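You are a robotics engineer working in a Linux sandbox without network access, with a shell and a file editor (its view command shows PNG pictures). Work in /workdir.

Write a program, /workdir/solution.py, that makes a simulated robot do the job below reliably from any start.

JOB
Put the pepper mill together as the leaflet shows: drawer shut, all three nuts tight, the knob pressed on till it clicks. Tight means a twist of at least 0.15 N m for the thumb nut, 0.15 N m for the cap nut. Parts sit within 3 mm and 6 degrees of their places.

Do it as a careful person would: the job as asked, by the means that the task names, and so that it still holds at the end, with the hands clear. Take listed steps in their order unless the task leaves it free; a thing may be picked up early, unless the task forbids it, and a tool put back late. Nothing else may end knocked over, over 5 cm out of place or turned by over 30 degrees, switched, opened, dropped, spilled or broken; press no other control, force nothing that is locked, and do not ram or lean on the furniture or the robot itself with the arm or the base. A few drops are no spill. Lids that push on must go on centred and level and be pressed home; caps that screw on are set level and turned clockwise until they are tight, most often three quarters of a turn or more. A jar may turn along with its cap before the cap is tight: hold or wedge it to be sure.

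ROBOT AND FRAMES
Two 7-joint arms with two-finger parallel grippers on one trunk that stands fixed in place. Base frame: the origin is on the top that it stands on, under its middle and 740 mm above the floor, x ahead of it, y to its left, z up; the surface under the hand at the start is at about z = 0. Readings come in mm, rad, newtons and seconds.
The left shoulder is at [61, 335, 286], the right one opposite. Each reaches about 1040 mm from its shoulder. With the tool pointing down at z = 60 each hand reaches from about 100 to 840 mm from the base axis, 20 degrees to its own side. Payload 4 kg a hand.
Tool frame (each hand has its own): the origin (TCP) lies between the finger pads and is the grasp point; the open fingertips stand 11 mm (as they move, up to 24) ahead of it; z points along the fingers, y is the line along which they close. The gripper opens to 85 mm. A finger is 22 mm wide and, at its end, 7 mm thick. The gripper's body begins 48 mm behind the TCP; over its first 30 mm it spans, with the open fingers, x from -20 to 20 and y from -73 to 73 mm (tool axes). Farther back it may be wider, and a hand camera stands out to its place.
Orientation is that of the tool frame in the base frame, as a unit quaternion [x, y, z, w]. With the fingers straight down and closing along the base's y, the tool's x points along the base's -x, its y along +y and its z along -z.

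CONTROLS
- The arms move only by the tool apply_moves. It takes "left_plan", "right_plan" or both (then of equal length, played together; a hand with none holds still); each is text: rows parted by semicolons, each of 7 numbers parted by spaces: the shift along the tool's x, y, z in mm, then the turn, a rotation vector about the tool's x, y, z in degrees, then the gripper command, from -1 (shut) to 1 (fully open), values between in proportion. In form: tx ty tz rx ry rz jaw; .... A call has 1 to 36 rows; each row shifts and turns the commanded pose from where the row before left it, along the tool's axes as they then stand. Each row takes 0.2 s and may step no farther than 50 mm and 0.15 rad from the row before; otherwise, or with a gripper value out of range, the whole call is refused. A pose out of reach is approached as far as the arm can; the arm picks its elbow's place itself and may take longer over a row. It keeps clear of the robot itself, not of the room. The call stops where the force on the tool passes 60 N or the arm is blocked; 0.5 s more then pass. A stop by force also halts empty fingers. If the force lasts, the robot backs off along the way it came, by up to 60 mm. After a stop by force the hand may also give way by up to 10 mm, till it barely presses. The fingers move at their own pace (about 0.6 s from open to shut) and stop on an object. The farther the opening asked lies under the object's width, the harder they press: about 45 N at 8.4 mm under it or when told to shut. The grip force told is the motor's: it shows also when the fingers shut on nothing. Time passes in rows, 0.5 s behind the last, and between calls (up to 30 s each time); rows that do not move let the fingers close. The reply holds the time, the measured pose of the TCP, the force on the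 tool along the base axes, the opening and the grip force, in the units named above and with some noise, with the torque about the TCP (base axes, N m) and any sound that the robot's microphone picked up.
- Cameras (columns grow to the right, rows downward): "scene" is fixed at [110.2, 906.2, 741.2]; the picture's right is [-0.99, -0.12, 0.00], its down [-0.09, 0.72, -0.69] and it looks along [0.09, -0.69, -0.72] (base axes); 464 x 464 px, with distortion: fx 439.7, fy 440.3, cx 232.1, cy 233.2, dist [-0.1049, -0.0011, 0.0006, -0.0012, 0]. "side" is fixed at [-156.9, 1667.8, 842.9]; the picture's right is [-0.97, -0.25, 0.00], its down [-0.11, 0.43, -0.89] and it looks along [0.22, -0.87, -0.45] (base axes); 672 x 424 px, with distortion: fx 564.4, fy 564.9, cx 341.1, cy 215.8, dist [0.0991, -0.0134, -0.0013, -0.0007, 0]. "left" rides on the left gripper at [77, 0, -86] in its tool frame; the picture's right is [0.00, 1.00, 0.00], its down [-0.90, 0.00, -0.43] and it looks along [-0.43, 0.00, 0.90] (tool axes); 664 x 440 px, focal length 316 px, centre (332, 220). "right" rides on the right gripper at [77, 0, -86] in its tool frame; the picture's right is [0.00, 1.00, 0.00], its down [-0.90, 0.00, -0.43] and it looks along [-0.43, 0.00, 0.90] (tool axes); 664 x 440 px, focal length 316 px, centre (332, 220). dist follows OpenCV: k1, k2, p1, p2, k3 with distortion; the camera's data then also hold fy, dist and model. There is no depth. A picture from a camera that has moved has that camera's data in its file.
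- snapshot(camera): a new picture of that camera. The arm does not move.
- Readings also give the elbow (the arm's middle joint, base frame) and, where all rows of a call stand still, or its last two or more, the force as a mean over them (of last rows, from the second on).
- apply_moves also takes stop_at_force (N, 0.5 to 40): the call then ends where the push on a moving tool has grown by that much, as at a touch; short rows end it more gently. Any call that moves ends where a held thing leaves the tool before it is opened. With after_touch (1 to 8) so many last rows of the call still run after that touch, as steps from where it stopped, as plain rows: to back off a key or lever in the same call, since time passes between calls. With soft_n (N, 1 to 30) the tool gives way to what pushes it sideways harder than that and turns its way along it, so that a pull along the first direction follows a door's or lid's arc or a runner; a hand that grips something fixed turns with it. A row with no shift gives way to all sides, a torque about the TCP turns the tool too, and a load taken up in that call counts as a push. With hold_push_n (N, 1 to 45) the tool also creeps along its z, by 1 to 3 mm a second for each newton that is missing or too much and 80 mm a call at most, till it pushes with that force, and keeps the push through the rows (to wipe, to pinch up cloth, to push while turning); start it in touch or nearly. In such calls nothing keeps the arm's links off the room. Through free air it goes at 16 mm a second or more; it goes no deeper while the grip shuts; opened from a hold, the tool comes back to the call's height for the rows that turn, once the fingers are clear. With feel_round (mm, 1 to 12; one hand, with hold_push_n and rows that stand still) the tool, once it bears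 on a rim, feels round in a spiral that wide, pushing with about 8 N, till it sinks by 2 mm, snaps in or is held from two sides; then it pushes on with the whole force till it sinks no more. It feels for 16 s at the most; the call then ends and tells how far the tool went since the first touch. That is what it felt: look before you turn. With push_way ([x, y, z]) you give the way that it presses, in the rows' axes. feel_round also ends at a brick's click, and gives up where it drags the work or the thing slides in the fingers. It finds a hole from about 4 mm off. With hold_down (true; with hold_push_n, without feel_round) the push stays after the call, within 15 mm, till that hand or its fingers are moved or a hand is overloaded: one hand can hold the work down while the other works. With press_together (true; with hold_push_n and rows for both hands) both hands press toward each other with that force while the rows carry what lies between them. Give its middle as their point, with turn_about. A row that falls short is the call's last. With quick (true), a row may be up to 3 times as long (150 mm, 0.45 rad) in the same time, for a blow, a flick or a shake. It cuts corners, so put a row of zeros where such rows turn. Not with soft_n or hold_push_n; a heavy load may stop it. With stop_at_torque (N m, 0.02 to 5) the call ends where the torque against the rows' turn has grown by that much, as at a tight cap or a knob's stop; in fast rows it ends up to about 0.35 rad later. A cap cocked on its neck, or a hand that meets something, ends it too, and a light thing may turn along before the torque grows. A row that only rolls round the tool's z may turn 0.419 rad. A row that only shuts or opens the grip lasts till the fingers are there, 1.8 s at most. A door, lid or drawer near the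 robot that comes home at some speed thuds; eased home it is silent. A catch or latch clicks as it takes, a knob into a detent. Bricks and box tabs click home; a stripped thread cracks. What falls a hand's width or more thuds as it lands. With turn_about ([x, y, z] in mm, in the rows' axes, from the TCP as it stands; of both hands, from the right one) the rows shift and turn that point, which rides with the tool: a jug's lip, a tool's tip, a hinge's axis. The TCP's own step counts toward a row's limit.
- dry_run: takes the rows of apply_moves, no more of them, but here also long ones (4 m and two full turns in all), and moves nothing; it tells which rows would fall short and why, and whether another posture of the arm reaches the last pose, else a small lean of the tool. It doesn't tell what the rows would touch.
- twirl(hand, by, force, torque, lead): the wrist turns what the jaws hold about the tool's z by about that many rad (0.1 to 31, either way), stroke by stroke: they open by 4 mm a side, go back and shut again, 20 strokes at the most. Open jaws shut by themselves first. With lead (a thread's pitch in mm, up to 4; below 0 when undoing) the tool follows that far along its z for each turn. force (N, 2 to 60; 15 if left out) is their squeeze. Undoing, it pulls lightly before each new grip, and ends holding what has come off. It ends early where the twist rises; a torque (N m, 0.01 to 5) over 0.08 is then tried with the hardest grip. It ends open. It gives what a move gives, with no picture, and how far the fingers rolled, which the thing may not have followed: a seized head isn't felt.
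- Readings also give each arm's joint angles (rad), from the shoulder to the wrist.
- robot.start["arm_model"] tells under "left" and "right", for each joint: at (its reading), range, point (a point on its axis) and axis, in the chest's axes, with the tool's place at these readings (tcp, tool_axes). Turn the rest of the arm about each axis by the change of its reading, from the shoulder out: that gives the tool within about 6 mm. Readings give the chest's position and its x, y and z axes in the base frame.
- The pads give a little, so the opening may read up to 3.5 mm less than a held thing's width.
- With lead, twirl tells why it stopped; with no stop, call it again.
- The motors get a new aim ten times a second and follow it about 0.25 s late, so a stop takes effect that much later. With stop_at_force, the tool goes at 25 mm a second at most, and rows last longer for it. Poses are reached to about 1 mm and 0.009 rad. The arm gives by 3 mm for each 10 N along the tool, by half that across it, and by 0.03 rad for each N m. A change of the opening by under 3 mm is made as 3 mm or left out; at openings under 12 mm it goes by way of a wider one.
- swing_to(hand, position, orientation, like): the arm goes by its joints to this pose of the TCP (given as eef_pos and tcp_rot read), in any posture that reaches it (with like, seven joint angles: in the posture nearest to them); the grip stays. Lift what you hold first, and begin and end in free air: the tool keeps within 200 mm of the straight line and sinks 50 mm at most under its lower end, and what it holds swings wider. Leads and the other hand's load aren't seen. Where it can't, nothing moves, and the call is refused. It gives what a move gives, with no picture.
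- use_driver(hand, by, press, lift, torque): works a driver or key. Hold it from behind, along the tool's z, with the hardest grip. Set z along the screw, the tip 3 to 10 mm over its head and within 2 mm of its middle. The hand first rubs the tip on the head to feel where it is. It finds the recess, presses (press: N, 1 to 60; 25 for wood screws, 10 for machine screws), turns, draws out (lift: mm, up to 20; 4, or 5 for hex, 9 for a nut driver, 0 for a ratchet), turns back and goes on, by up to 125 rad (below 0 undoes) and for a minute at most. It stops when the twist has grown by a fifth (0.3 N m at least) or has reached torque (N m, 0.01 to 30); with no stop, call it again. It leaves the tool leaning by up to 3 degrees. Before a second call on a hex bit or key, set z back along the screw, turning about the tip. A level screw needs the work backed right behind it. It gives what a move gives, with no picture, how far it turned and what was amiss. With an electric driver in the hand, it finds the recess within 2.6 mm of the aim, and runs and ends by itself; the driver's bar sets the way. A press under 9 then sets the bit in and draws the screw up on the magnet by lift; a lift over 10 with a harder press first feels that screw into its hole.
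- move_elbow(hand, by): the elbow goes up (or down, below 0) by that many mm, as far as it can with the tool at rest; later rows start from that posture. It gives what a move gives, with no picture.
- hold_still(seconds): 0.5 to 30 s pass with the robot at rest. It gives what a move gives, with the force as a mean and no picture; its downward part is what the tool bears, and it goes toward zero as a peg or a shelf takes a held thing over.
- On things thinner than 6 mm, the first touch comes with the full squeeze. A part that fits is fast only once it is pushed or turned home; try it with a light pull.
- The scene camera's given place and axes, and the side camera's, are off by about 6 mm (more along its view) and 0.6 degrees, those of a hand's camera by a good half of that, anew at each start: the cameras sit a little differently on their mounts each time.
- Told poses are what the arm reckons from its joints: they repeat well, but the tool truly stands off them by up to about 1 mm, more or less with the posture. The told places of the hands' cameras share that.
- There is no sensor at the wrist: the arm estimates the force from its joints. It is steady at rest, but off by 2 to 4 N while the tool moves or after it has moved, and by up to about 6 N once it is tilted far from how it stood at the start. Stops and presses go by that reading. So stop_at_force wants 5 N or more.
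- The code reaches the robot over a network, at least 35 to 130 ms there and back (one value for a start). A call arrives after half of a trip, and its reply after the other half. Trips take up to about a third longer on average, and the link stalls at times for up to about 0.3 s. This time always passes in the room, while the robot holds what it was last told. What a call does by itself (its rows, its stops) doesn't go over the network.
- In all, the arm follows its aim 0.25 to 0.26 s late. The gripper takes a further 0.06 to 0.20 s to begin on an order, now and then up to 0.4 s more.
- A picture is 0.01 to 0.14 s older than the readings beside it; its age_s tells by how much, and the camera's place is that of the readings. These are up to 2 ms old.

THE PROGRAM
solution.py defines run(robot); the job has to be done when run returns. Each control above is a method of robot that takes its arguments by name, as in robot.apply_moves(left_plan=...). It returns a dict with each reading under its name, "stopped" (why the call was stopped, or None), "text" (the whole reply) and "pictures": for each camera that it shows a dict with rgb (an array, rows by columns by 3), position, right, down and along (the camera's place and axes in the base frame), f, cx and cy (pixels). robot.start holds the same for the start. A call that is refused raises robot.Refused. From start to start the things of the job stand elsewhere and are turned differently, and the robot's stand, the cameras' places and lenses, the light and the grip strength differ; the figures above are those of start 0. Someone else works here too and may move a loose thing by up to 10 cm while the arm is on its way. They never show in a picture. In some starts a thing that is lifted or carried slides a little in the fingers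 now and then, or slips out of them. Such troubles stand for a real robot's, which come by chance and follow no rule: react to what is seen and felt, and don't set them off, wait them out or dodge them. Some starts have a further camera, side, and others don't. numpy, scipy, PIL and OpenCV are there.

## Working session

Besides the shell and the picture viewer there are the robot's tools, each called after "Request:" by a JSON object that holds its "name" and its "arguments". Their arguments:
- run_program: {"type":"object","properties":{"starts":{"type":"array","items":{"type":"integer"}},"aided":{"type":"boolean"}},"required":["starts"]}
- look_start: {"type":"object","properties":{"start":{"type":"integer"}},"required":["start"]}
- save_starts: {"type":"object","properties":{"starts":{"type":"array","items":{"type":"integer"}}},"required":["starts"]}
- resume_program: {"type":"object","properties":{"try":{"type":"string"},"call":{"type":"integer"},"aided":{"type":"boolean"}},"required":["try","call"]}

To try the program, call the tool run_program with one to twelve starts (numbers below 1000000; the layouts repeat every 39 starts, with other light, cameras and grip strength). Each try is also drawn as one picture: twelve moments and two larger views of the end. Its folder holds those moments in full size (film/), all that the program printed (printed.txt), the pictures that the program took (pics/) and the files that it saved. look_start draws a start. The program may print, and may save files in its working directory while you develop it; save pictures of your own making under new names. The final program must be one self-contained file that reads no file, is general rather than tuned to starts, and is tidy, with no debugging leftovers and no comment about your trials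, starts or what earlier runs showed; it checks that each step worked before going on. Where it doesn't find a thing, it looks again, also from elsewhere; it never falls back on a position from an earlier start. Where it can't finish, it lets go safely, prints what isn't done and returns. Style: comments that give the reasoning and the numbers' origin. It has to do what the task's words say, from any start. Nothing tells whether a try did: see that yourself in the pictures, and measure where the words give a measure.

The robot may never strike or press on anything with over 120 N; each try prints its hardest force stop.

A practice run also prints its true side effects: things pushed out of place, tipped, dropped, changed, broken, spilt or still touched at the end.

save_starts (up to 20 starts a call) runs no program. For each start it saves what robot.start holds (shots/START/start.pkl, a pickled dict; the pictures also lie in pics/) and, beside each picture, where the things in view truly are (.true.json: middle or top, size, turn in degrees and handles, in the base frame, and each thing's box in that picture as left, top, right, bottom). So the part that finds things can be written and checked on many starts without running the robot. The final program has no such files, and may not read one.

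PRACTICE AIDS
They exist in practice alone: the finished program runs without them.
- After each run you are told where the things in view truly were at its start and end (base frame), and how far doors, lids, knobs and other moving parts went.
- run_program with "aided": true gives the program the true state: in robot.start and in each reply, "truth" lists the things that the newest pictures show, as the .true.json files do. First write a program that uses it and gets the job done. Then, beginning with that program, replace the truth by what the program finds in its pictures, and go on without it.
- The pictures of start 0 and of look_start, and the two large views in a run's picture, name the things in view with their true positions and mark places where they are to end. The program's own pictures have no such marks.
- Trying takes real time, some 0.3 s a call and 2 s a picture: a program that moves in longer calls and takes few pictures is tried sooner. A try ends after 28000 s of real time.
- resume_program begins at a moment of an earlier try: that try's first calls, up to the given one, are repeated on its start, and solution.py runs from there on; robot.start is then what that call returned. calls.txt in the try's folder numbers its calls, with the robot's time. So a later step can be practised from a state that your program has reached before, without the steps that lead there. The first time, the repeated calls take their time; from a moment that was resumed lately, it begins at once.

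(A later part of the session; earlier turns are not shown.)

```bash
cd /workdir; cat src/20_view.py src/30_arm.py
```

```text
# ----------------------------------------------------------------------------
# Pictures of the hands' cameras, and fitting shapes to their edges
# ----------------------------------------------------------------------------

# The camera in the tool frame as the robot tells it: right, down, along.
MOUNT = pose((76.9, 0.0, -85.9), np.array([Y, unit((-0.903, 0, -0.43)), unit((-0.43, 0, 0.903))]).T)
FOCAL, CENTRE, FRAME = 316.4, np.array([332.0, 220.0]), np.array([664, 440])


def tip_ahead(opening):
    """How far the fingertips stand ahead of the TCP: 11 mm open, 24 mm shut, on a 57 mm link."""
    return 24.3 - 57.15 + np.sqrt(57.15 ** 2 - (opening / 2 - 5.3) ** 2)


def project(points):
    """Pixels of points that are given in the camera's frame."""
    return CENTRE - 0.5 + FOCAL * points[..., :2] / np.maximum(points[..., 2:], 1.0)


def paint(mask, bodies, M, corner=0.0, zoom=1.0):
    """Fills the outlines of convex bodies, which M brings into the camera's frame; the mask may be a cut-out."""
    for body in bodies:
        points = carry(M, body)
        pixels = np.clip((project(points[points[:, 2] > 5]) - corner) * zoom, -3000, 3000)
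        if len(pixels) > 2:
            cv2.fillConvexPoly(mask, cv2.convexHull((pixels * 8).astype(np.int32)), 1, shift=3)
    return mask


def sample(image, pixels):
    return cv2.remap(image, pixels.astype(np.float32), None, cv2.INTER_LINEAR, borderMode=cv2.BORDER_REPLICATE)


def block(xs, ys, zs):
    return np.array(list(itertools.product(xs, ys, zs)), float)


def gripper_mask(mount, opening):
    """Where a hand's own fingers, links and body lie in its picture, with about a mm to spare."""
    tip, half = tip_ahead(opening), opening / 2
    pad = np.r_[block((-12, 12), (half - 1, half + 9), (tip - 39, tip + 1)),
                block((-9, 9), (half + 17,), (tip - 39, tip - 16))]
    links = np.r_[block((-15, 15), (half + 3, half + 24), (tip - 37,)),
                  block((-21, 21), (half + 1, half + 36), (tip - 48,)),
                  block((-21, 21), (half / 2, 75), (-62,))]
    bodies = [body * (1, side, 1) for body in (pad, links, block((-38, 32), (0, 38), (-62, -66))) for side in (1, -1)]
    return paint(np.zeros(FRAME[::-1], np.uint8), bodies, inv(mount))


class View:
    """One picture with the pose of the tool that took it."""

    def __init__(self, rgb, hand, tool, opening, mounts):
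        # The tool's pose is that of the readings, which the moves go by; the picture's own is a mm off it.
        self.rgb, self.hand, self.tool, self.mounts = rgb, hand, tool, mounts
        self.smooth = cv2.GaussianBlur(rgb.astype(np.float32), (0, 0), 0.6)
        # Edges count against the light around them, to be as strong in shade; 20 keeps the grain of black down.
        self.light = np.exp(cv2.GaussianBlur(np.log(self.smooth + 20), (0, 0), 6))
        self.blind = gripper_mask(mounts[hand], opening)

    @property
    def camera(self):
        return self.tool @ self.mounts[self.hand]

    def pixels(self, points):
        return project(carry(inv(self.camera), points))

    def rays(self, pixels):
        flat = (np.asarray(pixels, float) - CENTRE + 0.5) / FOCAL
        return np.concatenate([flat, np.ones_like(flat[..., :1])], -1) @ self.camera[:3, :3].T

    def on_level(self, pixels, z):
        """Where the pixels' rays meet the level z; rays that rise end far away."""
        eye, rays = self.camera[:3, 3], self.rays(pixels)
        return eye + rays * ((z - eye[2]) / np.minimum(rays[..., 2:], -1e-3))

    def shows(self, pixels):
        col, row = np.clip(np.round(pixels), 0, FRAME - 1).astype(int).T
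        return ((pixels > 3) & (pixels < FRAME - 4)).all(-1) & (self.blind[row, col] == 0).T

    def steps(self, pixels, normals, reach):
        """Colour change per pixel along each normal, at half pixels out to the reach."""
        offsets = np.arange(-reach - 1, reach + 1.1, 0.5)
        line = pixels[:, None] + offsets[:, None] * normals[:, None]
        sideways = normals[:, None, ::-1] * (1, -1)
        values = sum(sample(self.smooth, line + k * sideways) for k in (-1, 0, 1)) / 3
        return offsets[1:-1], norm((values[:, 2:] - values[:, :-2]) / sample(self.light, line[:, 1:-1]))


class Outline:
    """A shape's edges as one view should show them, given the shape's pose and what may hide it."""

    def __init__(self, shape, T, view, others=(), only=None):
        self.view = view
        eye = view.camera[:3, 3]
        points, along = shape.seen_edges(carry(inv(T), eye))
        keep = view.shows(view.pixels(carry(T, points)))
        if only:
            keep &= only(points)
        for other, place in others:
            keep &= ~other.hides(carry(inv(place) @ T, points), carry(inv(place), eye))
        self.points, self.along = points[keep], along[keep]

    def match(self, T, reach):
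        """Pixels from each sample to the picture's edge, their weights, and how a step changes them."""
        M = inv(self.view.camera) @ T
        p = carry(M, self.points)
        pixels = project(p)
        normals = unit(project(p + 0.1 * self.along @ M[:3, :3].T) - pixels)[:, ::-1] * (1, -1)
        offsets, step = self.view.steps(pixels, normals, reach)
        mid, rows = step[:, 1:-1], np.arange(len(p))
        peaks = (mid >= step[:, :-2]) & (mid > step[:, 2:])
        k = (peaks * mid / (mid + 0.15) * np.exp(-(offsets[1:-1] / reach) ** 2)).argmax(1)
        a, b, c = step[rows, k], step[rows, k + 1], step[rows, k + 2]
        miss = offsets[k + 1] + np.clip(0.25 * (a - c) / np.minimum(a - 2 * b + c, -1e-6), -0.25, 0.25)
        # The table's grain makes steps of about 0.025; real edges are over 0.08.
        weight = peaks[rows, k] * np.clip((b - 0.025) / 0.06, 0, 1)
        pull = np.c_[normals, -(normals * p[:, :2]).sum(1) / p[:, 2]] * FOCAL / p[:, 2:]
        own = pull @ M[:3, :3]
        return miss, weight, np.c_[own, np.cross(self.points, own)], -np.c_[pull, np.cross(p, pull)]


def robust_step(miss, weight, slope, stiff, gone, reach):
    """Least squares that heeds far edges less and less, held by springs to where the fit began."""
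    step = np.zeros(len(stiff))
    for scale in (reach, reach / 2, reach / 4):
        w = weight / (1 + ((miss - slope @ step) / scale) ** 2)
        step = np.linalg.solve(slope.T * w @ slope + np.diag(stiff), slope.T @ (w * miss) - stiff * gone)
    return step


def fit(shape, T, views, freedom, reaches=(8, 5, 3, 2), others=(), only=None, axes=np.eye(3)):
    """Moves a shape till its edges lie on the pictures'.

    freedom: how far it is expected to be off along and about the axes (mm, degrees).
    Returns the pose and the share of its edges that were found within a pixel.
    """
    stiff = 1 / np.square(np.r_[freedom[:3], np.radians(freedom[3:])] + 1e-5)
    gone, share = np.zeros(6), 0.0
    for reach in reaches:
        outlines = [o for o in (Outline(shape, T, v, others, only) for v in views) if len(o.points) > 5]
        if not outlines:
            return T, 0.0
        for _ in range(2):
            miss, weight, slope, _ = (np.concatenate(c) for c in zip(*(o.match(T, reach) for o in outlines)))
            share = float(np.mean(weight * (np.abs(miss) < 1.0)))
            to_own = np.kron(np.eye(2), T[:3, :3].T @ axes)
            step = robust_step(miss, weight, slope @ to_own, stiff, gone, reach)
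            T, gone = T @ nudge(to_own @ step), gone + step
    return T, share


def fit_mount(shape, T, views, reaches=(10, 6, 4, 3, 2, 2)):
    """Fits a shape's pose and the camera's seat on the hand together, from views all round it."""
    hand, mounts = views[0].hand, views[0].mounts
    # The shape stands flat on the table; the camera is off by some 4 mm and 0.4 degrees.
    stiff = 1 / np.square([50, 50, 0.05, 0.001, 0.001, 1, 4, 4, 4, 0.007, 0.007, 0.007])
    first = T
    for reach in reaches:
        outlines = [o for o in (Outline(shape, T, v) for v in views) if len(o.points) > 5]
        for _ in range(2):
            found = [o.match(T, reach) for o in outlines]
            miss, weight, by_pose, by_mount = (np.concatenate(c) for c in zip(*found))
            gone = np.r_[step_of(inv(first) @ T), step_of(inv(MOUNT) @ mounts[hand])]
            step = robust_step(miss, weight, np.c_[by_pose, by_mount], stiff, gone, reach)
            T, mounts[hand] = T @ nudge(step[:6]), mounts[hand] @ nudge(step[6:])
    return T, [float(np.mean(w * (np.abs(m) < 1.0))) for m, w, _, _ in found]


# ----------------------------------------------------------------------------
# The arms' kinematics, and the room that they must keep clear of
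# ----------------------------------------------------------------------------

def gripper_balls(opening):
    """Rows of x, y, z, radius in the tool frame that cover fingers, links, body and camera."""
    tip, half = tip_ahead(opening), opening / 2
    finger = np.array([(x, half + y, tip, 0) for x in (-11, 0, 11) for y in (0, 7.5)]
                      + [(x, half + 6, tip - z, 6.5) for x in (-5, 5) for z in (12, 24)]
                      + [(0, half + 9, tip - 38, 15), (0, half + 12, tip - 56, 21), (0, 42 + 0.27 * half, -64, 22)])
    body = [(0, 0, -88, 39), (0, 0, -125, 42), (0, 0, -165, 47), (45, 20, -160, 32), (45, -20, -160, 32),
            (83, 0, -97, 28)]
    return np.r_[finger, finger * (1, -1, 1, 1), body]


class Arm:
    """Forward and inverse kinematics, for many poses at once."""

    def __init__(self, model, chest):
        self.axes, self.points = unit(model["axis"]), np.array(model["point"]) + chest
        self.tool = pose(np.array(model["tcp"]) + chest,
                         Rotation.from_matrix(np.transpose(model["tool_axes"])).as_matrix())
        # From here on the model is that of all joints at zero, the arm pointing straight up.
        self.points, self.axes, self.tool = (c[0] for c in self.chain(-np.array([model["at"]])))
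        self.signs = np.sign(self.axes.sum(1))
        self.shoulder = np.r_[self.points[0, :2], self.points[1, 2]]
        self.upper, self.fore = self.points[3, 2] - self.points[1, 2], self.points[5, 2] - self.points[3, 2]
        self.hand = self.tool[2, 3] - self.points[5, 2]
        # Room to spare at each joint's ends, for the small corrections that follow a planned pose.
        self.limits = np.array(model["range"]) + np.outer([0.2, 0.2, 0.2, 0.03, 0.2, 0.04, 0.1], [1, -1])
        self.limits[3, 0] = 0.3

    def chain(self, Q):
        """Each joint's point and axis, and the tool's pose, for rows of joint angles."""
        R, t = np.tile(np.eye(3), (len(Q), 1, 1)), np.zeros((len(Q), 3))
        points, axes = [], []
        for axis, point, q in zip(self.axes, self.points, Q.T[..., None, None]):
            points.append(R @ point + t)
            axes.append(R @ axis)
            K = np.cross(np.eye(3), axis)
            R = R @ (np.eye(3) + np.sin(q) * K + (1 - np.cos(q)) * (K @ K))
            t = points[-1] - R @ point
        moved = np.tile(np.eye(4), (len(Q), 1, 1))
        moved[:, :3, :3], moved[:, :3, 3] = R, t
        return np.stack(points, 1), np.stack(axes, 1), moved @ self.tool

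    def solve(self, tools, spare=0.0):
        """Joint angles with the elbow straight up (joint 3 at zero), and which of them are usable."""
        tools = np.reshape(tools, (-1, 4, 4))
        place, R = tools[:, :3, 3], tools[:, :3, :3]
        wrist = place - self.hand * R[:, :, 2] - self.shoulder
        a, b = self.upper, self.fore
        d = np.clip(norm(wrist), a - b + 10, a + b - 1)
        Q = np.zeros((len(tools), 7))
        Q[:, 0] = np.arctan2(wrist[:, 1], wrist[:, 0])
        Q[:, 1] = np.arctan2(norm(wrist[:, :2]), wrist[:, 2]) - np.arccos((a * a + d * d - b * b) / (2 * a * d))
        Q[:, 3] = np.arccos((d * d - a * a - b * b) / (2 * a * b))
        forearm = Rotation.from_euler("ZY", np.c_[Q[:, 0], Q[:, 1] + Q[:, 3]])
        rest = forearm.inv().as_matrix() @ R @ self.tool[:3, :3].T
        # The wrist bends forward, unless the forearm would have to roll more than 2.5 rad for that.
        Q[:, 4] = np.arctan2(rest[:, 1, 2], rest[:, 0, 2])
        Q[:, 4] -= np.pi * np.trunc(Q[:, 4] / 2.5)
        Q[:, 5] = np.arctan2(rest[:, 0, 2] * np.cos(Q[:, 4]) + rest[:, 1, 2] * np.sin(Q[:, 4]), rest[:, 2, 2])
        rest = Rotation.from_euler("ZY", Q[:, 4:6]).inv().as_matrix() @ rest
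        Q[:, 6] = np.arctan2(rest[:, 1, 0], rest[:, 0, 0])
        Q *= self.signs
        for _ in range(3):  # Newton steps take up the links' small sideways offsets
            points, axes, now = self.chain(Q)
            twist = Rotation.from_matrix(R @ now[:, :3, :3].transpose(0, 2, 1)).as_rotvec()
            error = np.c_[place - now[:, :3, 3], 300 * twist]
            J = np.concatenate([np.cross(axes, now[:, None, :3, 3] - points), 300 * axes], 2)
            J[:, 2] = 0
            step = J @ np.linalg.solve(J.transpose(0, 2, 1) @ J + 20 * np.eye(6), error[..., None])
            Q += np.clip(step[..., 0], -0.2, 0.2)
        return Q, (norm(error) < 2) & ((Q - spare > self.limits[:, 0]) & (Q + spare < self.limits[:, 1])).all(1)

    def balls(self, Q, carried):
        """Centres and radii of balls that cover the arm's links, then those that ride on its tool."""
        points, _, tools = self.chain(Q)
        links = [(1, 3, np.linspace(0.15, 1, 7), [50] * 6 + [62]), (3, 5, np.linspace(0.2, 1, 5), [45] * 4 + [55]),
                 (5, 6, np.array([0.35, 0.65]), [42] * 2)]
        centres = [points[:, None, i] + t[:, None] * (points[:, None, j] - points[:, None, i]) for i, j, t, _ in links]
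        centres.append(carried[:, :3] @ tools[:, :3, :3].transpose(0, 2, 1) + tools[:, None, :3, 3])
        return np.concatenate(centres, 1), np.concatenate([link[3] for link in links] + [carried[:, 3]])


LINK_BALLS, UPPER_BALLS = 14, 9  # how many of Arm.balls cover the links, and those next to its own column


def from_box(points, low, high):
    over = np.maximum(low - points, points - high)
    return norm(np.maximum(over, 0)) + np.minimum(over.max(-1), 0)


def from_rod(points, a, b, radius):
    a, run = np.array(a, float), np.subtract(b, a)
    return norm(points - a - np.clip((points - a) @ run / (run @ run), 0, 1)[..., None] * run) - radius


def from_balls(points, centres, radii):
    """Distance from an arm's balls, in one posture or in several."""
    apart = cdist(points.reshape(-1, 3), centres.reshape(-1, 3)) - np.tile(radii, len(centres))
    return apart.min(1).reshape(points.shape[:-1])


def from_mast(points):
    """Distance from the robot's mast: its foot, the plate on that, the leaning pole and the head."""
    return np.min([np.maximum(norm(points[..., :2]) - 53, points[..., 2] - 85),
                   from_box(points, np.array([-120, -38, 70]), np.array([82, 38, 116])),
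                   from_rod(points, (-3, 0, 110), (-175, 0, 680), 28),
                   from_rod(points, (-175, 0, 700), (-150, 0, 860), 85)], 0)


# The leaflet leans on a stand. Its frame: the middle of its lower edge, x toward the wall behind it.
LEAFLET_HALF, LEAFLET_TOP, LEAFLET_DEEP = 210.0, np.array([152.0, 264.0]), 193.0


def from_leaflet(points, leaflet):
    """Distance from the leaflet with its stand, and from the wall that it stands before."""
    x, y, z = np.moveaxis(carry(inv(leaflet), points), -1, 0)
    run = unit(LEAFLET_TOP)
    wedge = np.max([run[0] * z - run[1] * x, np.abs(y) - LEAFLET_HALF, z - LEAFLET_TOP[1], -x], 0)
    return np.minimum(wedge, LEAFLET_DEEP + 25 - x)


def from_part(points, part):
    p = carry(inv(part.pose), points)
    shape = part.shape
    if part.name == "case":
        p[..., 0] = np.abs(p[..., 0])
        return np.min([from_box(p, shape.low, np.array([62, 62, 10])),
                       from_box(p, np.array([-59, -59, 0]), np.array([59, 59, 70])),
                       from_rod(p, (POST_X, 0, 70), (POST_X, 0, POST_TOP - 3), 3)], 0)
    if part.name == "shaft":
        return np.minimum(from_rod(p, (0, 0, 10), (0, 0, 86), 5), norm(p - (0, 0, 8)) - 15)
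    if part.symmetry == 0:
        return from_box(np.stack([norm(p[..., :2]), p[..., 2]], -1), shape.low[1:], shape.high[1:])
    return from_box(p, shape.low, shape.high)
```

```bash
cd /workdir; cat src/40_hand.py src/50_spot.py
```

```text
# ----------------------------------------------------------------------------
# Moving the hands
# ----------------------------------------------------------------------------

class Trouble(Exception):
    """A step did not work as planned; it may be tried again."""


class Refusal(Trouble):
    """The robot would not make a move."""


class Stuck(Exception):
    """Trying again is of no use."""


class Room:
    """What is known of the table: the parts, the leaflet and both hands."""

    def __init__(self, robot):
        self.robot, self.readings = robot, robot.start
        self.parts, self.leaflet, self.berth = mill_parts(), None, None
        self.proven = np.zeros((0, 2))  # points where something has stood, so that there is table
        self.chance, self.misses = np.random.default_rng(0), 0
        self.case = self.parts["case"]
        self.mounts = {name: MOUNT.copy() for name in HANDS}
        self.tables = {}  # the table's colour in each hand's camera
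        self.heard = ""   # the sounds that the microphone has picked up
        self.hands = [Hand(self, name) for name in HANDS]

    def other(self, hand):
        return self.hands[hand is self.hands[0]]

    def resting(self, but=()):
        """The parts whose places are known and that are in no hand."""
        held = [hand.load for hand in self.hands]
        return [p for p in self.parts.values() if p.found and p not in held and p not in but]

    def fitted(self):
        return [p for p in self.parts.values() if p.seat is not None]

    def set_pose(self, part, T):
        """A part's pose is new. If it is the case, what is fitted has moved with it."""
        part.pose = T
        for fitted in self.fitted():
            fitted.pose = self.case.pose @ fitted.seat

    def set_seat(self, part, seat):
        part.seat, part.pose = seat, self.case.pose @ seat

    @contextmanager
    def supposing(self, poses):
        """For planning: the parts stand at these poses for a while (None: they are gone)."""
        real = {part: (part.pose, part.found) for part in poses}
        try:
            for part, T in poses.items():
                part.pose, part.found = T, T is not None
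            yield
        finally:
            for part in poses:
                part.pose, part.found = real[part]

    def whim(self, count):
        """Chance costs that grow with each miss, so that a step isn't tried the same way again."""
        return 2.0 * self.misses * self.chance.random(count)

    def from_fixed(self, points):
        gap = from_mast(points)
        return gap if self.leaflet is None else np.minimum(gap, from_leaflet(points, self.leaflet))

    def from_furniture(self, points):
        return np.min([self.from_fixed(points)] + [hand.from_column(points) for hand in self.hands], 0)

    def clearance(self, hand, Q, carried, but=(), under_way=False):
        """Least free mm round an arm and what rides on its tool, for each row of joint angles.

        Parts are known to a mm or two, the room and the robot's own shape only to about 10. At work the
        fingers may come close to the table, and the other arm is sent away; under way both count in full.
        """
        centres, radii = hand.arm.balls(Q, carried)
        other, heights = self.other(hand), centres[..., 2]
        gap = np.minimum(self.from_fixed(centres), other.from_column(centres)) - 10
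        gap[:, UPPER_BALLS:] = np.minimum(gap[:, UPPER_BALLS:], hand.from_column(centres[:, UPPER_BALLS:]) - 10)
        gap[:, :LINK_BALLS] -= 10  # the elbow strays a little from the planned posture
        if under_way:
            gap = np.min([gap, heights, from_balls(centres, *other.arm.balls(other.joints[None], other.carried()))], 0)
        gap[heights - radii < 0.5] = -99
        low = heights - radii < 200
        for part in self.resting(but):
            gap[low] = np.minimum(gap[low], from_part(centres[low], part) - 1)
        return (gap - radii).min(1)


def load_balls(part, held):
    """Points all over a part's outside, in the frame of the tool that holds it."""
    return np.c_[carry(held, part.shape.sparse), np.zeros(len(part.shape.sparse))]


class Hand:
    """One arm with its gripper and camera."""

    def __init__(self, room, name):
        self.room, self.name, start = room, name, room.robot.start
        self.arm = Arm(start["arm_model"][name], np.array(start["chest position"]))
        # Rows go on from the commanded pose. The joints stick within 0.7 mm of it, so
        # correcting from the measured pose would only add that error a second time.
        self.aim = self.tool
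        self.asked = 85.0      # the opening that the fingers are told
        self.load = None       # the part in the fingers
        self.held = None       # its pose in the tool frame
        self.gripped = 0.0     # the opening with which it was taken
        self.way_out = None    # the place in free air from which it went in among things
        self.parked = False    # high up, out of the other hand's way
        self.steadying = False  # it holds the work for the other hand
        self.calibrated = False

    def reading(self, what):
        return np.array(self.room.readings[f"{self.name}_{what}"], float)

    @property
    def tool(self):
        return pose(self.reading("eef_pos"), Rotation.from_quat(self.reading("tcp_rot")).as_matrix())

    @property
    def joints(self):
        return self.reading("joint angles")

    @property
    def opening(self):
        return float(self.reading("width"))

    def from_column(self, points):
        return from_rod(points, self.arm.shoulder * (1, 1, 0), self.arm.shoulder, 50)

    def carried(self):
        balls = gripper_balls(max(self.opening, self.asked))
        return balls if self.load is None else np.r_[balls, load_balls(self.load, self.held)]

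    def call(self, control, **arguments):
        try:
            self.room.readings = getattr(self.room.robot, control)(**arguments)
        except self.room.robot.Refused as refusal:
            raise Refusal(f"{control} was refused: {refusal}") from None
        self.room.heard += "".join(line for line in self.room.readings["text"].split("\n") if "heard" in line)
        return self.room.readings

    def check_load(self):
        if self.load is not None and self.opening < 0.6 * self.gripped:
            part, self.load = self.load, None
            part.pose, part.found, part.unsure = self.tool @ self.held, False, True
            raise Trouble(f"the {part.name} has slipped out of the {self.name} hand")

    def rows(self, steps, **options):
        """Plays steps (mm and rad in the tool's axes); the reply of the last call made."""
        jaw = np.clip(self.asked / 42.5 - 1, -1, 1)
        text = [" ".join(f"{v:.4f}" for v in (*s[:3], *np.degrees(s[3:]), jaw)) for s in steps]
        for first in range(0, len(text), 36):
            reply = self.call("apply_moves", **{f"{self.name}_plan": "; ".join(text[first:first + 36])}, **options)
            if reply["stopped"]:
                break
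        return reply

    def line(self, goal, pace=25.0, **options):
        """Straight to a pose at pace mm a row; whether it got there without a stop."""
        start, whole = self.aim, step_of(inv(self.aim) @ goal)
        count = int(max(norm(whole[:3]) / pace, norm(whole[3:]) / 0.1)) + 1
        steps = [np.r_[Rotation.from_rotvec(-whole[3:] * i / count).apply(whole[:3]), whole[3:]] / count
                 for i in range(count)]
        stopped = self.rows(steps, **options)["stopped"]
        self.aim = goal
        if stopped:  # the commanded pose stays on the line, as far along as the tool got
            way = whole * (1, 1, 1, 1e4, 1e4, 1e4)
            self.aim = start @ nudge(whole * (step_of(inv(start) @ self.tool) @ way) / (whole @ way + 1e-9))
        self.check_load()
        return not stopped

    def fingers(self, opening):
        opening = min(opening, 85.0)
        if opening != self.asked:
            self.asked = opening
            self.rows([np.zeros(6)])

    def look(self, place=None):
        if place is not None and not np.allclose(place, self.aim, atol=0.01):
            self.line(place, 15)
        self.line(self.aim)  # a row at rest, as the picture is up to 0.14 s older than the readings
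        picture = self.room.robot.snapshot(camera=self.name)["pictures"][self.name]
        return View(picture["rgb"], self.name, self.tool, self.opening, self.room.mounts)

    def effort(self, Q, start=None):
        """Seconds to get to each posture: a swing takes 2.9 s for each rad of the joint that goes farthest."""
        return 2.9 * np.abs(Q - (self.joints if start is None else start)).max(-1)

    def stations(self, start, goal, more):
        """Postures to go by: over both ends, drawn in toward the shoulder, and so many more at random."""
        ends = self.arm.chain(np.array([start, goal]))[2]
        above = [shift(z=z - T[2, 3]) @ T for T in ends for z in (160, 220, 300, 400) if z > T[2, 3] + 5]
        outs = [heading(T[:3, 3] - self.arm.hand * T[:3, 2] - self.arm.shoulder) for T in ends]
        drawn_in = [self.outward(out, radius, z) for out in outs for radius, z in ((270, 240), (250, 420), (420, 400))]
        Q, usable = self.arm.solve(above + drawn_in)
        Q[len(above):, 6] = np.repeat(np.linspace(start[6], goal[6], 4)[1:3], 3)
        Q = np.r_[[start, goal], Q[usable]]
        chance = self.room.chance
        spread = chance.random((more, 1)) * (0.6, 0.5, 0, 0.5, 0.4, 0.4, 1.0)
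        others = Q[chance.integers(np.resize([2, len(Q)], more))] + chance.normal(size=(more, 7)) * spread
        return np.r_[Q, np.clip(others, *self.arm.limits.T)]

    def route(self, goal, spare, more):
        """Postures that lead to the goal's, the joints moving evenly between them, with so many mm to spare."""
        nodes, carried = self.stations(self.joints, goal, more), self.carried()
        at_ends = self.room.clearance(self, nodes[:2], carried, under_way=True)

        def clear(Q):  # near an end that has less room, it is enough to be gaining some
            wanted = (at_ends - 1 + 50 * np.abs(Q[:, None] - nodes[:2])[..., :6].max(-1)).min(1)
            return self.room.clearance(self, Q, carried, under_way=True) > np.minimum(wanted, spare)

        queue, done = [(0.0, 0.0, [0])], set(np.flatnonzero(~clear(nodes)))
        while queue:
            _, spent, path = heapq.heappop(queue)
            here, a, b = path[-1], nodes[path[-2:][0]], nodes[path[-1]]
            count = int(max(np.abs(b - a)[:6].max() / 0.025, abs(b[6] - a[6]) / 0.12)) + 2
            if here in done or not clear(np.linspace(a, b, count)).all():
                continue
            if here == 1:
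                return nodes[path]
            done.add(here)
            for k in set(range(len(nodes))) - done:
                cost = spent + 0.8 + self.effort(nodes[k], b)
                heapq.heappush(queue, (cost + self.effort(goal, nodes[k]), cost, path + [k]))
        return None

    def swing(self, path):
        for a, b in zip(path, path[1:]):
            # Over 1.3 rad an arc would leave the 200 mm within which swing_to keeps to even joint moves.
            for q in np.linspace(a, b, int(max(np.abs(b - a)[:6].max() / 1.3, abs(b[6] - a[6]) / 2.8)) + 2)[1:]:
                T = self.arm.chain(q[None])[2][0]
                stopped = self.call("swing_to", hand=self.name, position=T[:3, 3].tolist(), like=q.tolist(),
                                    orientation=Rotation.from_matrix(T[:3, :3]).as_quat().tolist())["stopped"]
                self.aim, self.parked = self.tool if stopped else T, False
                self.check_load()
                if stopped:
                    raise Trouble(f"the {self.name} hand was stopped on its way: {stopped}")

    def back_out(self):
        if self.way_out is not None and norm(self.way_out - self.aim[:3, 3]) > 4:
            self.line(pose(self.way_out, self.aim[:3, :3]))
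        self.way_out = None

    def posture(self, goal):
        Q, usable = self.arm.solve(goal)
        if not usable[0]:
            raise Trouble(f"a pose is out of the {self.name} hand's reach")
        return Q[0]

    def travel(self, goal):
        """Through free air to a posture. Swings keep the planned postures; rows would not."""
        self.back_out()
        # The robot refuses ways that pass close by itself; a wider one may do.
        for spare, more in ((15, 0), (35, 120), (55, 160), (15, 160), (5, 160)):
            path = self.route(goal, spare, more)
            if path is not None:
                with suppress(Refusal):
                    return self.swing(path)
        raise Trouble(f"no clear way for the {self.name} hand")

    def rate(self, tools, carried, but=()):
        """Postures for poses of the tool, and their clearance: far below zero where out of reach."""
        Q, usable = self.arm.solve(tools, spare=0.04)
        gaps = np.full(len(Q), -999.0)
        if usable.any():
            gaps[usable] = self.room.clearance(self, Q[usable], carried, but)
        return Q, gaps

    def outward(self, bearing, radius, z, tilt=0.0):
        """A pose of the tool on a bearing from its shoulder, with the camera outermost."""
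        return tool_down(carry(standing(*self.arm.shoulder[:2], bearing), (radius, 0, z)), bearing, tilt)

    def park(self, work):
        """Goes high up, as far as need be from the postures in which the other arm is to work."""
        other, bearings = self.room.other(self), np.sign(self.arm.shoulder[1]) * np.arange(-45, 61, 15)
        Q, usable = self.arm.solve([self.outward(bearing, *place) for bearing in bearings
                                    for place in ((240, 420, 0), (190, 560, 20))])
        Q[:, 6] = np.clip(0, self.joints[6] - 1, self.joints[6] + 1)
        Q = np.r_[[self.joints], Q[usable & (self.room.clearance(self, Q, self.carried()) > 20)]]
        centres, radii = self.arm.balls(Q, self.carried())
        apart = (from_balls(centres, *other.arm.balls(work, other.carried())) - radii)[:, 5:].min(1)
        # A working elbow strays by up to 200 mm. The upper arms' roots, which can't make way, are left out.
        costs = self.effort(Q) + np.maximum(240 - apart, 0) ** 2 / 600
        costs[0] += -15 if self.parked else 999
        if costs.argmin():
            self.travel(Q[costs.argmin()])
            self.parked = True

    def go(self, goal):
        """Travels to a pose, the other hand out of the way; what follows is undone by going back to that pose."""
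        posture, other = self.posture(goal), self.room.other(self)
        self.back_out()
        if not other.steadying:
            other.park(np.linspace(self.joints, posture, 4))
        self.travel(posture)
        self.way_out = goal[:3, 3]


# ----------------------------------------------------------------------------
# Telling the things in a picture
# ----------------------------------------------------------------------------

def tones(view):
    """For each pixel the logs of red over green, of green over blue, and of green."""
    red, green, blue = np.moveaxis(np.log(cv2.GaussianBlur(view.smooth, (0, 0), 0.7) + 6), -1, 0)
    return np.stack([red - green, green - blue, green], -1)


def table_tone(view):
    """Of the large bright stretches in a view from high up, table, wall and paper, the table is the warmest."""
    seen = tones(view)[view.blind == 0]
    seen = seen[seen[:, 2] > np.percentile(seen[:, 2], 85) - 0.7]
    warmth = seen[:, 0] + seen[:, 1]
    levels = np.arange(-0.3, 0.9, 0.01)
    counts = ndimage.gaussian_filter1d(np.histogram(warmth, levels)[0].astype(float), 2)
    peaks = (counts == ndimage.maximum_filter1d(counts, 21)) & (counts > 0.15 * counts.max())
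    return np.median(seen[np.abs(warmth - levels[:-1][peaks][-1]) < 0.07], 0)


def colours(view, table):
    """Which pixels may be of each colour. Taken against the table's, they hold under any light and cast."""
    own = tones(view)
    red, yellow, bright = np.moveaxis(own - table, -1, 0)
    # Darkness counts against the middle value of the 80 mm around, which follows the arms' wide shadows.
    width = int(np.clip(40 * FOCAL / view.camera[2, 3], 15, 100)) * 2 + 1
    dark = np.log(cv2.medianBlur(np.ascontiguousarray(view.rgb[..., 1]), width) + 6.0) - own[..., 2]
    # Grey lies at red -0.12 and yellow -0.22. Steel mirrors the table: it is a little darker, or it shines grey.
    plain, grey = (red < 0.055) & (red > -0.2) & (yellow < 0.12), -red - yellow
    wood, brass = (red > 0.075) & (red - yellow < 0.38) & (yellow < 2.3 * red), (yellow > 0.2) & (yellow > 2.3 * red)
    return {"table": (np.abs(red) < 0.075) & (np.abs(yellow) < 0.12), "paper": (grey > 0.16) & (bright > -0.5),
            "wood": wood, "brass": brass, "warm": wood | brass, "print": dark > 0.25,
            "red": (red > 0.22) & (red - yellow > 0.38), "blue": (red < -0.15) & (yellow < -0.3),
            "black": plain & (dark > 0.2) & (dark + 1.5 * grey > 0.65),
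            "steel": plain & (dark + 1.5 * grey < 1.2) & ((dark > 0.15) | (grey > 0.12))}


def find_leaflet(room, views):
    """Where a sheet of its size has print on it, a white margin, and the table before and beside its foot."""
    def sheet(ys, ups):  # mm across it, and up its slope
        return np.array([(up * run[0], y, up * run[1]) for y in ys for up in ups])

    run, half, length = unit(LEAFLET_TOP), LEAFLET_HALF, norm(LEAFLET_TOP)
    across, low = np.linspace(15 - half, half - 15, 8), (20, 50, 80, 110)
    within = np.r_[sheet(across, [12]), sheet((12 - half, half - 12), low)]
    beside = np.r_[block([-14], across, [0]), sheet((-14 - half, half + 14), low)]
    printed = sheet(np.linspace(30 - half, half - 30, 4), (30, length / 2, length - 30))
    places = block(np.arange(100, 800, 14), np.arange(-560, 561, 14), [0])
    yaws = np.arange(-72, 73, 4)
    scores = np.zeros((len(yaws), len(places)))
    for view in views:
        found = {name: mask.astype(np.float32) for name, mask in colours(view, room.tables[view.hand]).items()}
        paper, table = (cv2.blur(found[name], (9, 9)) for name in ("paper", "table"))
        ink = np.minimum(cv2.blur(found["print"], (41, 41)) * 12, 1) * (cv2.blur(found["paper"], (41, 41)) > 0.3)
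        for points, image in ((within, paper - 0.5), (beside, table - 0.5), (printed, 1.5 * ink - 0.75)):
            image = np.pad((image * (view.blind == 0))[1:-1, 1:-1], 1)  # what doesn't show counts neither way
            for score, yaw in zip(scores, yaws):
                pixels = view.pixels(places[:, None] + carry(turn(Z, yaw), points))
                col, row = np.clip(pixels, 0, FRAME - 1).astype(int).T
                score += image[row, col].sum(0)
    k, place = np.unravel_index(scores.argmax(), scores.shape)
    board = Piece([(0, -1), (0.01, -1), (0.01, 1), (0, 1)], length / 2, half,
                  turn(Y, -heading(run)) @ shift(length / 2))
    T, _ = fit(Shape([board], 8), standing(*places[place, :2], yaws[k]), views, (15, 15, 0, 0, 0, 4), (14, 10, 8))
    return T if scores.max() > 22 else None  # one picture that shows all of it can give 25


def bodies_on(room, part, T):
    """The shapes that are fitted on a part, and their poses if it stands in that pose."""
    return [(p.shape, T @ p.seat) for p in room.fitted() if part is room.case]


def on_table(part, T):
    """The pose raised or lowered till the part's lowest point is on the table."""
    return shift(z=-carry(T, part.shape.hull)[:, 2].min()) @ T


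def likest(part, T, like):
    """Of the poses that look the same as T, that nearest to another. The case's four sides look much alike."""
    off, period = yaw_of(inv(T) @ like), 90 if part.name == "case" else part.symmetry
    return T @ turn(Z, off - wrap(off, period) if period else off)


class Scan:
    """A picture sorted by colour, in which the robot, the leaflet and the parts already told are blanked out."""
    SIZE, RADIUS, SLIDE = 64, 22, 14  # pixels of a stencil, of the part in it, and by which it is slid about

    def __init__(self, room, view):
        self.room, self.view = room, copy.copy(view)
        self.colours = colours(view, room.tables[view.hand])
        eye = view.camera[:3, 3]
        ends = view.on_level(np.moveaxis(np.mgrid[4:FRAME[1]:8, 4:FRAME[0]:8][::-1], 0, -1), 0)
        way = ends[:, :, None] + (eye - ends)[:, :, None] * np.linspace(0.01, 0.9, 20)[:, None]
        other = next(hand for hand in room.hands if hand.name != view.hand)
        gaps = np.minimum(room.from_furniture(way),
                          from_balls(way, *other.arm.balls(other.joints[None], other.carried())))
        hidden = (gaps.min(-1) < 1) | (norm(ends - eye) > 800)
        self.view.blind = view.blind | cv2.resize(hidden.astype(np.uint8), tuple(FRAME))
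        for hand in room.hands:
            if hand.load:
                self.cover(hand.load, hand.tool @ hand.held)

    def cover(self, part, T):
        mask = np.zeros_like(self.view.blind)
        for shape, place in [(part.shape, T), *bodies_on(self.room, part, T)]:
            paint(mask, shape.slabs, inv(self.view.camera) @ place)
        self.view.blind |= cv2.dilate(mask, np.ones((5, 5), np.uint8))

    def stencil(self, part, T):
        """A part's silhouette and a band round it, and a function that cuts the same piece from a picture."""
        M = inv(self.view.camera) @ T
        middle = project(carry(M, part.shape.bulk))
        zoom = self.RADIUS / np.abs(project(carry(M, part.shape.hull)) - middle).max()
        corner = middle - self.SIZE / 2 / zoom

        def cut(image, rim=0):
            warp = np.c_[np.eye(2) * zoom, rim - corner * zoom]
            return cv2.warpAffine(image, warp, (self.SIZE + 2 * rim,) * 2)

        inside = paint(np.zeros((self.SIZE, self.SIZE), np.uint8), part.shape.slabs, M, corner, zoom)
        band = cv2.dilate(inside, cv2.getStructuringElement(cv2.MORPH_ELLIPSE, (11, 11))) - inside
        inside = cv2.erode(inside, np.ones((2, 2), np.uint8))
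        return inside / np.float32(max(inside.sum(), 1)), band / np.float32(max(band.sum(), 1)), cut, zoom

    def blobs(self, part):
        """Pixels at which there is a patch of a part's colour and about its size, with table near by."""
        def blurred(name, mm):
            small = cv2.resize((self.colours[name] & (self.view.blind == 0)).astype(np.float32), None, fx=0.25,
                               fy=0.25, interpolation=cv2.INTER_AREA)
            return cv2.GaussianBlur(small, (0, 0), mm * FOCAL / self.view.camera[2, 3] / 4)

        size = 0.42 * norm(part.shape.high - part.shape.middle) if part.symmetry else 0.6 * part.shape.high[0]
        patch = blurred(part.colour, size) - 0.7 * blurred(part.colour, 2 * size)
        peaks = (patch == ndimage.maximum_filter(patch, 5)) & (patch > 0.07) & (blurred("table", 2 * size) > 0.12)
        return (np.argwhere(peaks)[np.argsort(-patch[peaks])][:, ::-1] * 4 + 1.5)[:3 if part.symmetry else 8]

    def guesses(self, part, rest):
        """The few poses in which a part's silhouette, slid and turned about those patches, covers its colour best."""
        view, bulk, found = self.view, part.shape.bulk, []
        image = ((self.colours[part.colour] - 0.5) * (view.blind == 0)).astype(np.float32)
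        lying = on_table(part, turn(rest.axis, rest.tipped) @ pose(-bulk))
        level = carry(lying, bulk)[2]
        period = (180 if part is self.room.case else part.symmetry) if rest.tipped % 180 == 0 else 360
        for pixel, yaw in itertools.product(self.blobs(part), range(0, period or 1, 10 if part.shape.radius > 40 else 20)):
            inside, band, cut, zoom = self.stencil(part, standing(*view.on_level(pixel, level)[:2], yaw) @ lying)
            match = cv2.matchTemplate(cut(image, self.SLIDE), inside - band, cv2.TM_CCORR)
            _, score, _, at = cv2.minMaxLoc(match)
            place = view.on_level(pixel + (np.array(at) - self.SLIDE) / zoom, level)
            found.append((score, yaw, place))
        kept = []
        for score, yaw, place in sorted(found, key=lambda f: -f[0]):
            if score > max(0.25, kept[0][0] - 0.2 if kept else 0) and all(
                    abs(wrap(yaw - y, period or 360)) > 35 or norm(place - p) > part.shape.radius / 2 for _, y, p in kept):
                kept.append((score, yaw, place))
        return [standing(*place[:2], yaw) @ lying for _, yaw, place in kept[:5]]

    def judge(self, part, T):
        """Fits a guess to the edges and scores it: up to 1 each for edges and colour, if it has table round it."""
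        view = self.view
        turns = part.symmetry or 20 < lean(T) < 175
        reach = np.clip(0.12 * part.shape.radius * FOCAL / norm(view.camera[:3, 3] - T[:3, 3]), 3, 14)
        T, edges = fit(part.shape, T, [view], (6, 6, 0, 0, 0, 6 * bool(turns)), np.geomspace(reach, 2, 4).round(),
                       bodies_on(self.room, part, T))
        inside, band, cut, _ = self.stencil(part, T)
        shown = cut(1 - view.blind)
        own, table = (cut(self.colours[name].astype(np.uint8)) * shown for name in (part.colour, "table"))
        seen, around = (inside * shown).sum(), (band * shown).sum()
        if seen < 0.75 or around < 0.5 or (band * table).sum() < 0.5 * around:
            return 0.0, T
        return edges + min(((inside * own).sum() / seen - (band * own).sum() / around) / part.fill, 1), T

    def find(self, part):
        """The best score of a part anywhere in the picture, and its pose there."""
        guesses = [T for rest in part.rests[:None if part.unsure else 1] for T in self.guesses(part, rest)]
        return best([self.judge(part, T) for T in guesses + [part.pose] * part.found] or [(0.0, None)])


def best(scored):
    return max(scored, key=lambda entry: entry[0])


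def spot(room, view):
    """Notes where the loose parts show in a picture; returns them. One that doesn't show may just be hidden."""
    scan, eye, shown = Scan(room, view), view.camera[:3, 3], []
    loose = [p for p in room.parts.values() if p.seat is None and all(hand.load is not p for hand in room.hands)]

    def note(part, T):
        far = norm(eye - T[:3, 3])
        if not part.found or far < part.seen_from + 30 or norm((T - part.pose)[:3, 3]) > 2 + far / 40:
            room.set_pose(part, T if part.pose is None else likest(part, T, part.pose))
            part.found, part.seen_from = True, far
        scan.cover(part, T)
        shown.append(part)

    # Large parts go first, and those plainly in their places before the others: what they cover can't be mistaken.
    loose.sort(key=lambda p: (-p.shape.radius, p.found))
    for part in loose:
        score, T = scan.judge(part, part.pose) if part.found else (0, None)
        if score > 1.8:
            note(part, T)
    for part in [p for p in loose if p not in shown]:
        score, T = scan.find(part)
        # Corners of other things score up to 1.5. Nobody moves a thing by more than 100 mm, so a sighting
        # farther off than that counts only if it is the closer one.
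        if score > 1.52 and (not part.found or norm((T - part.pose)[:3, 3]) < 120
                             or norm(eye - T[:3, 3]) < part.seen_from):
            note(part, T)
        elif part.found:
            scan.cover(part, part.pose)
    return shown
```

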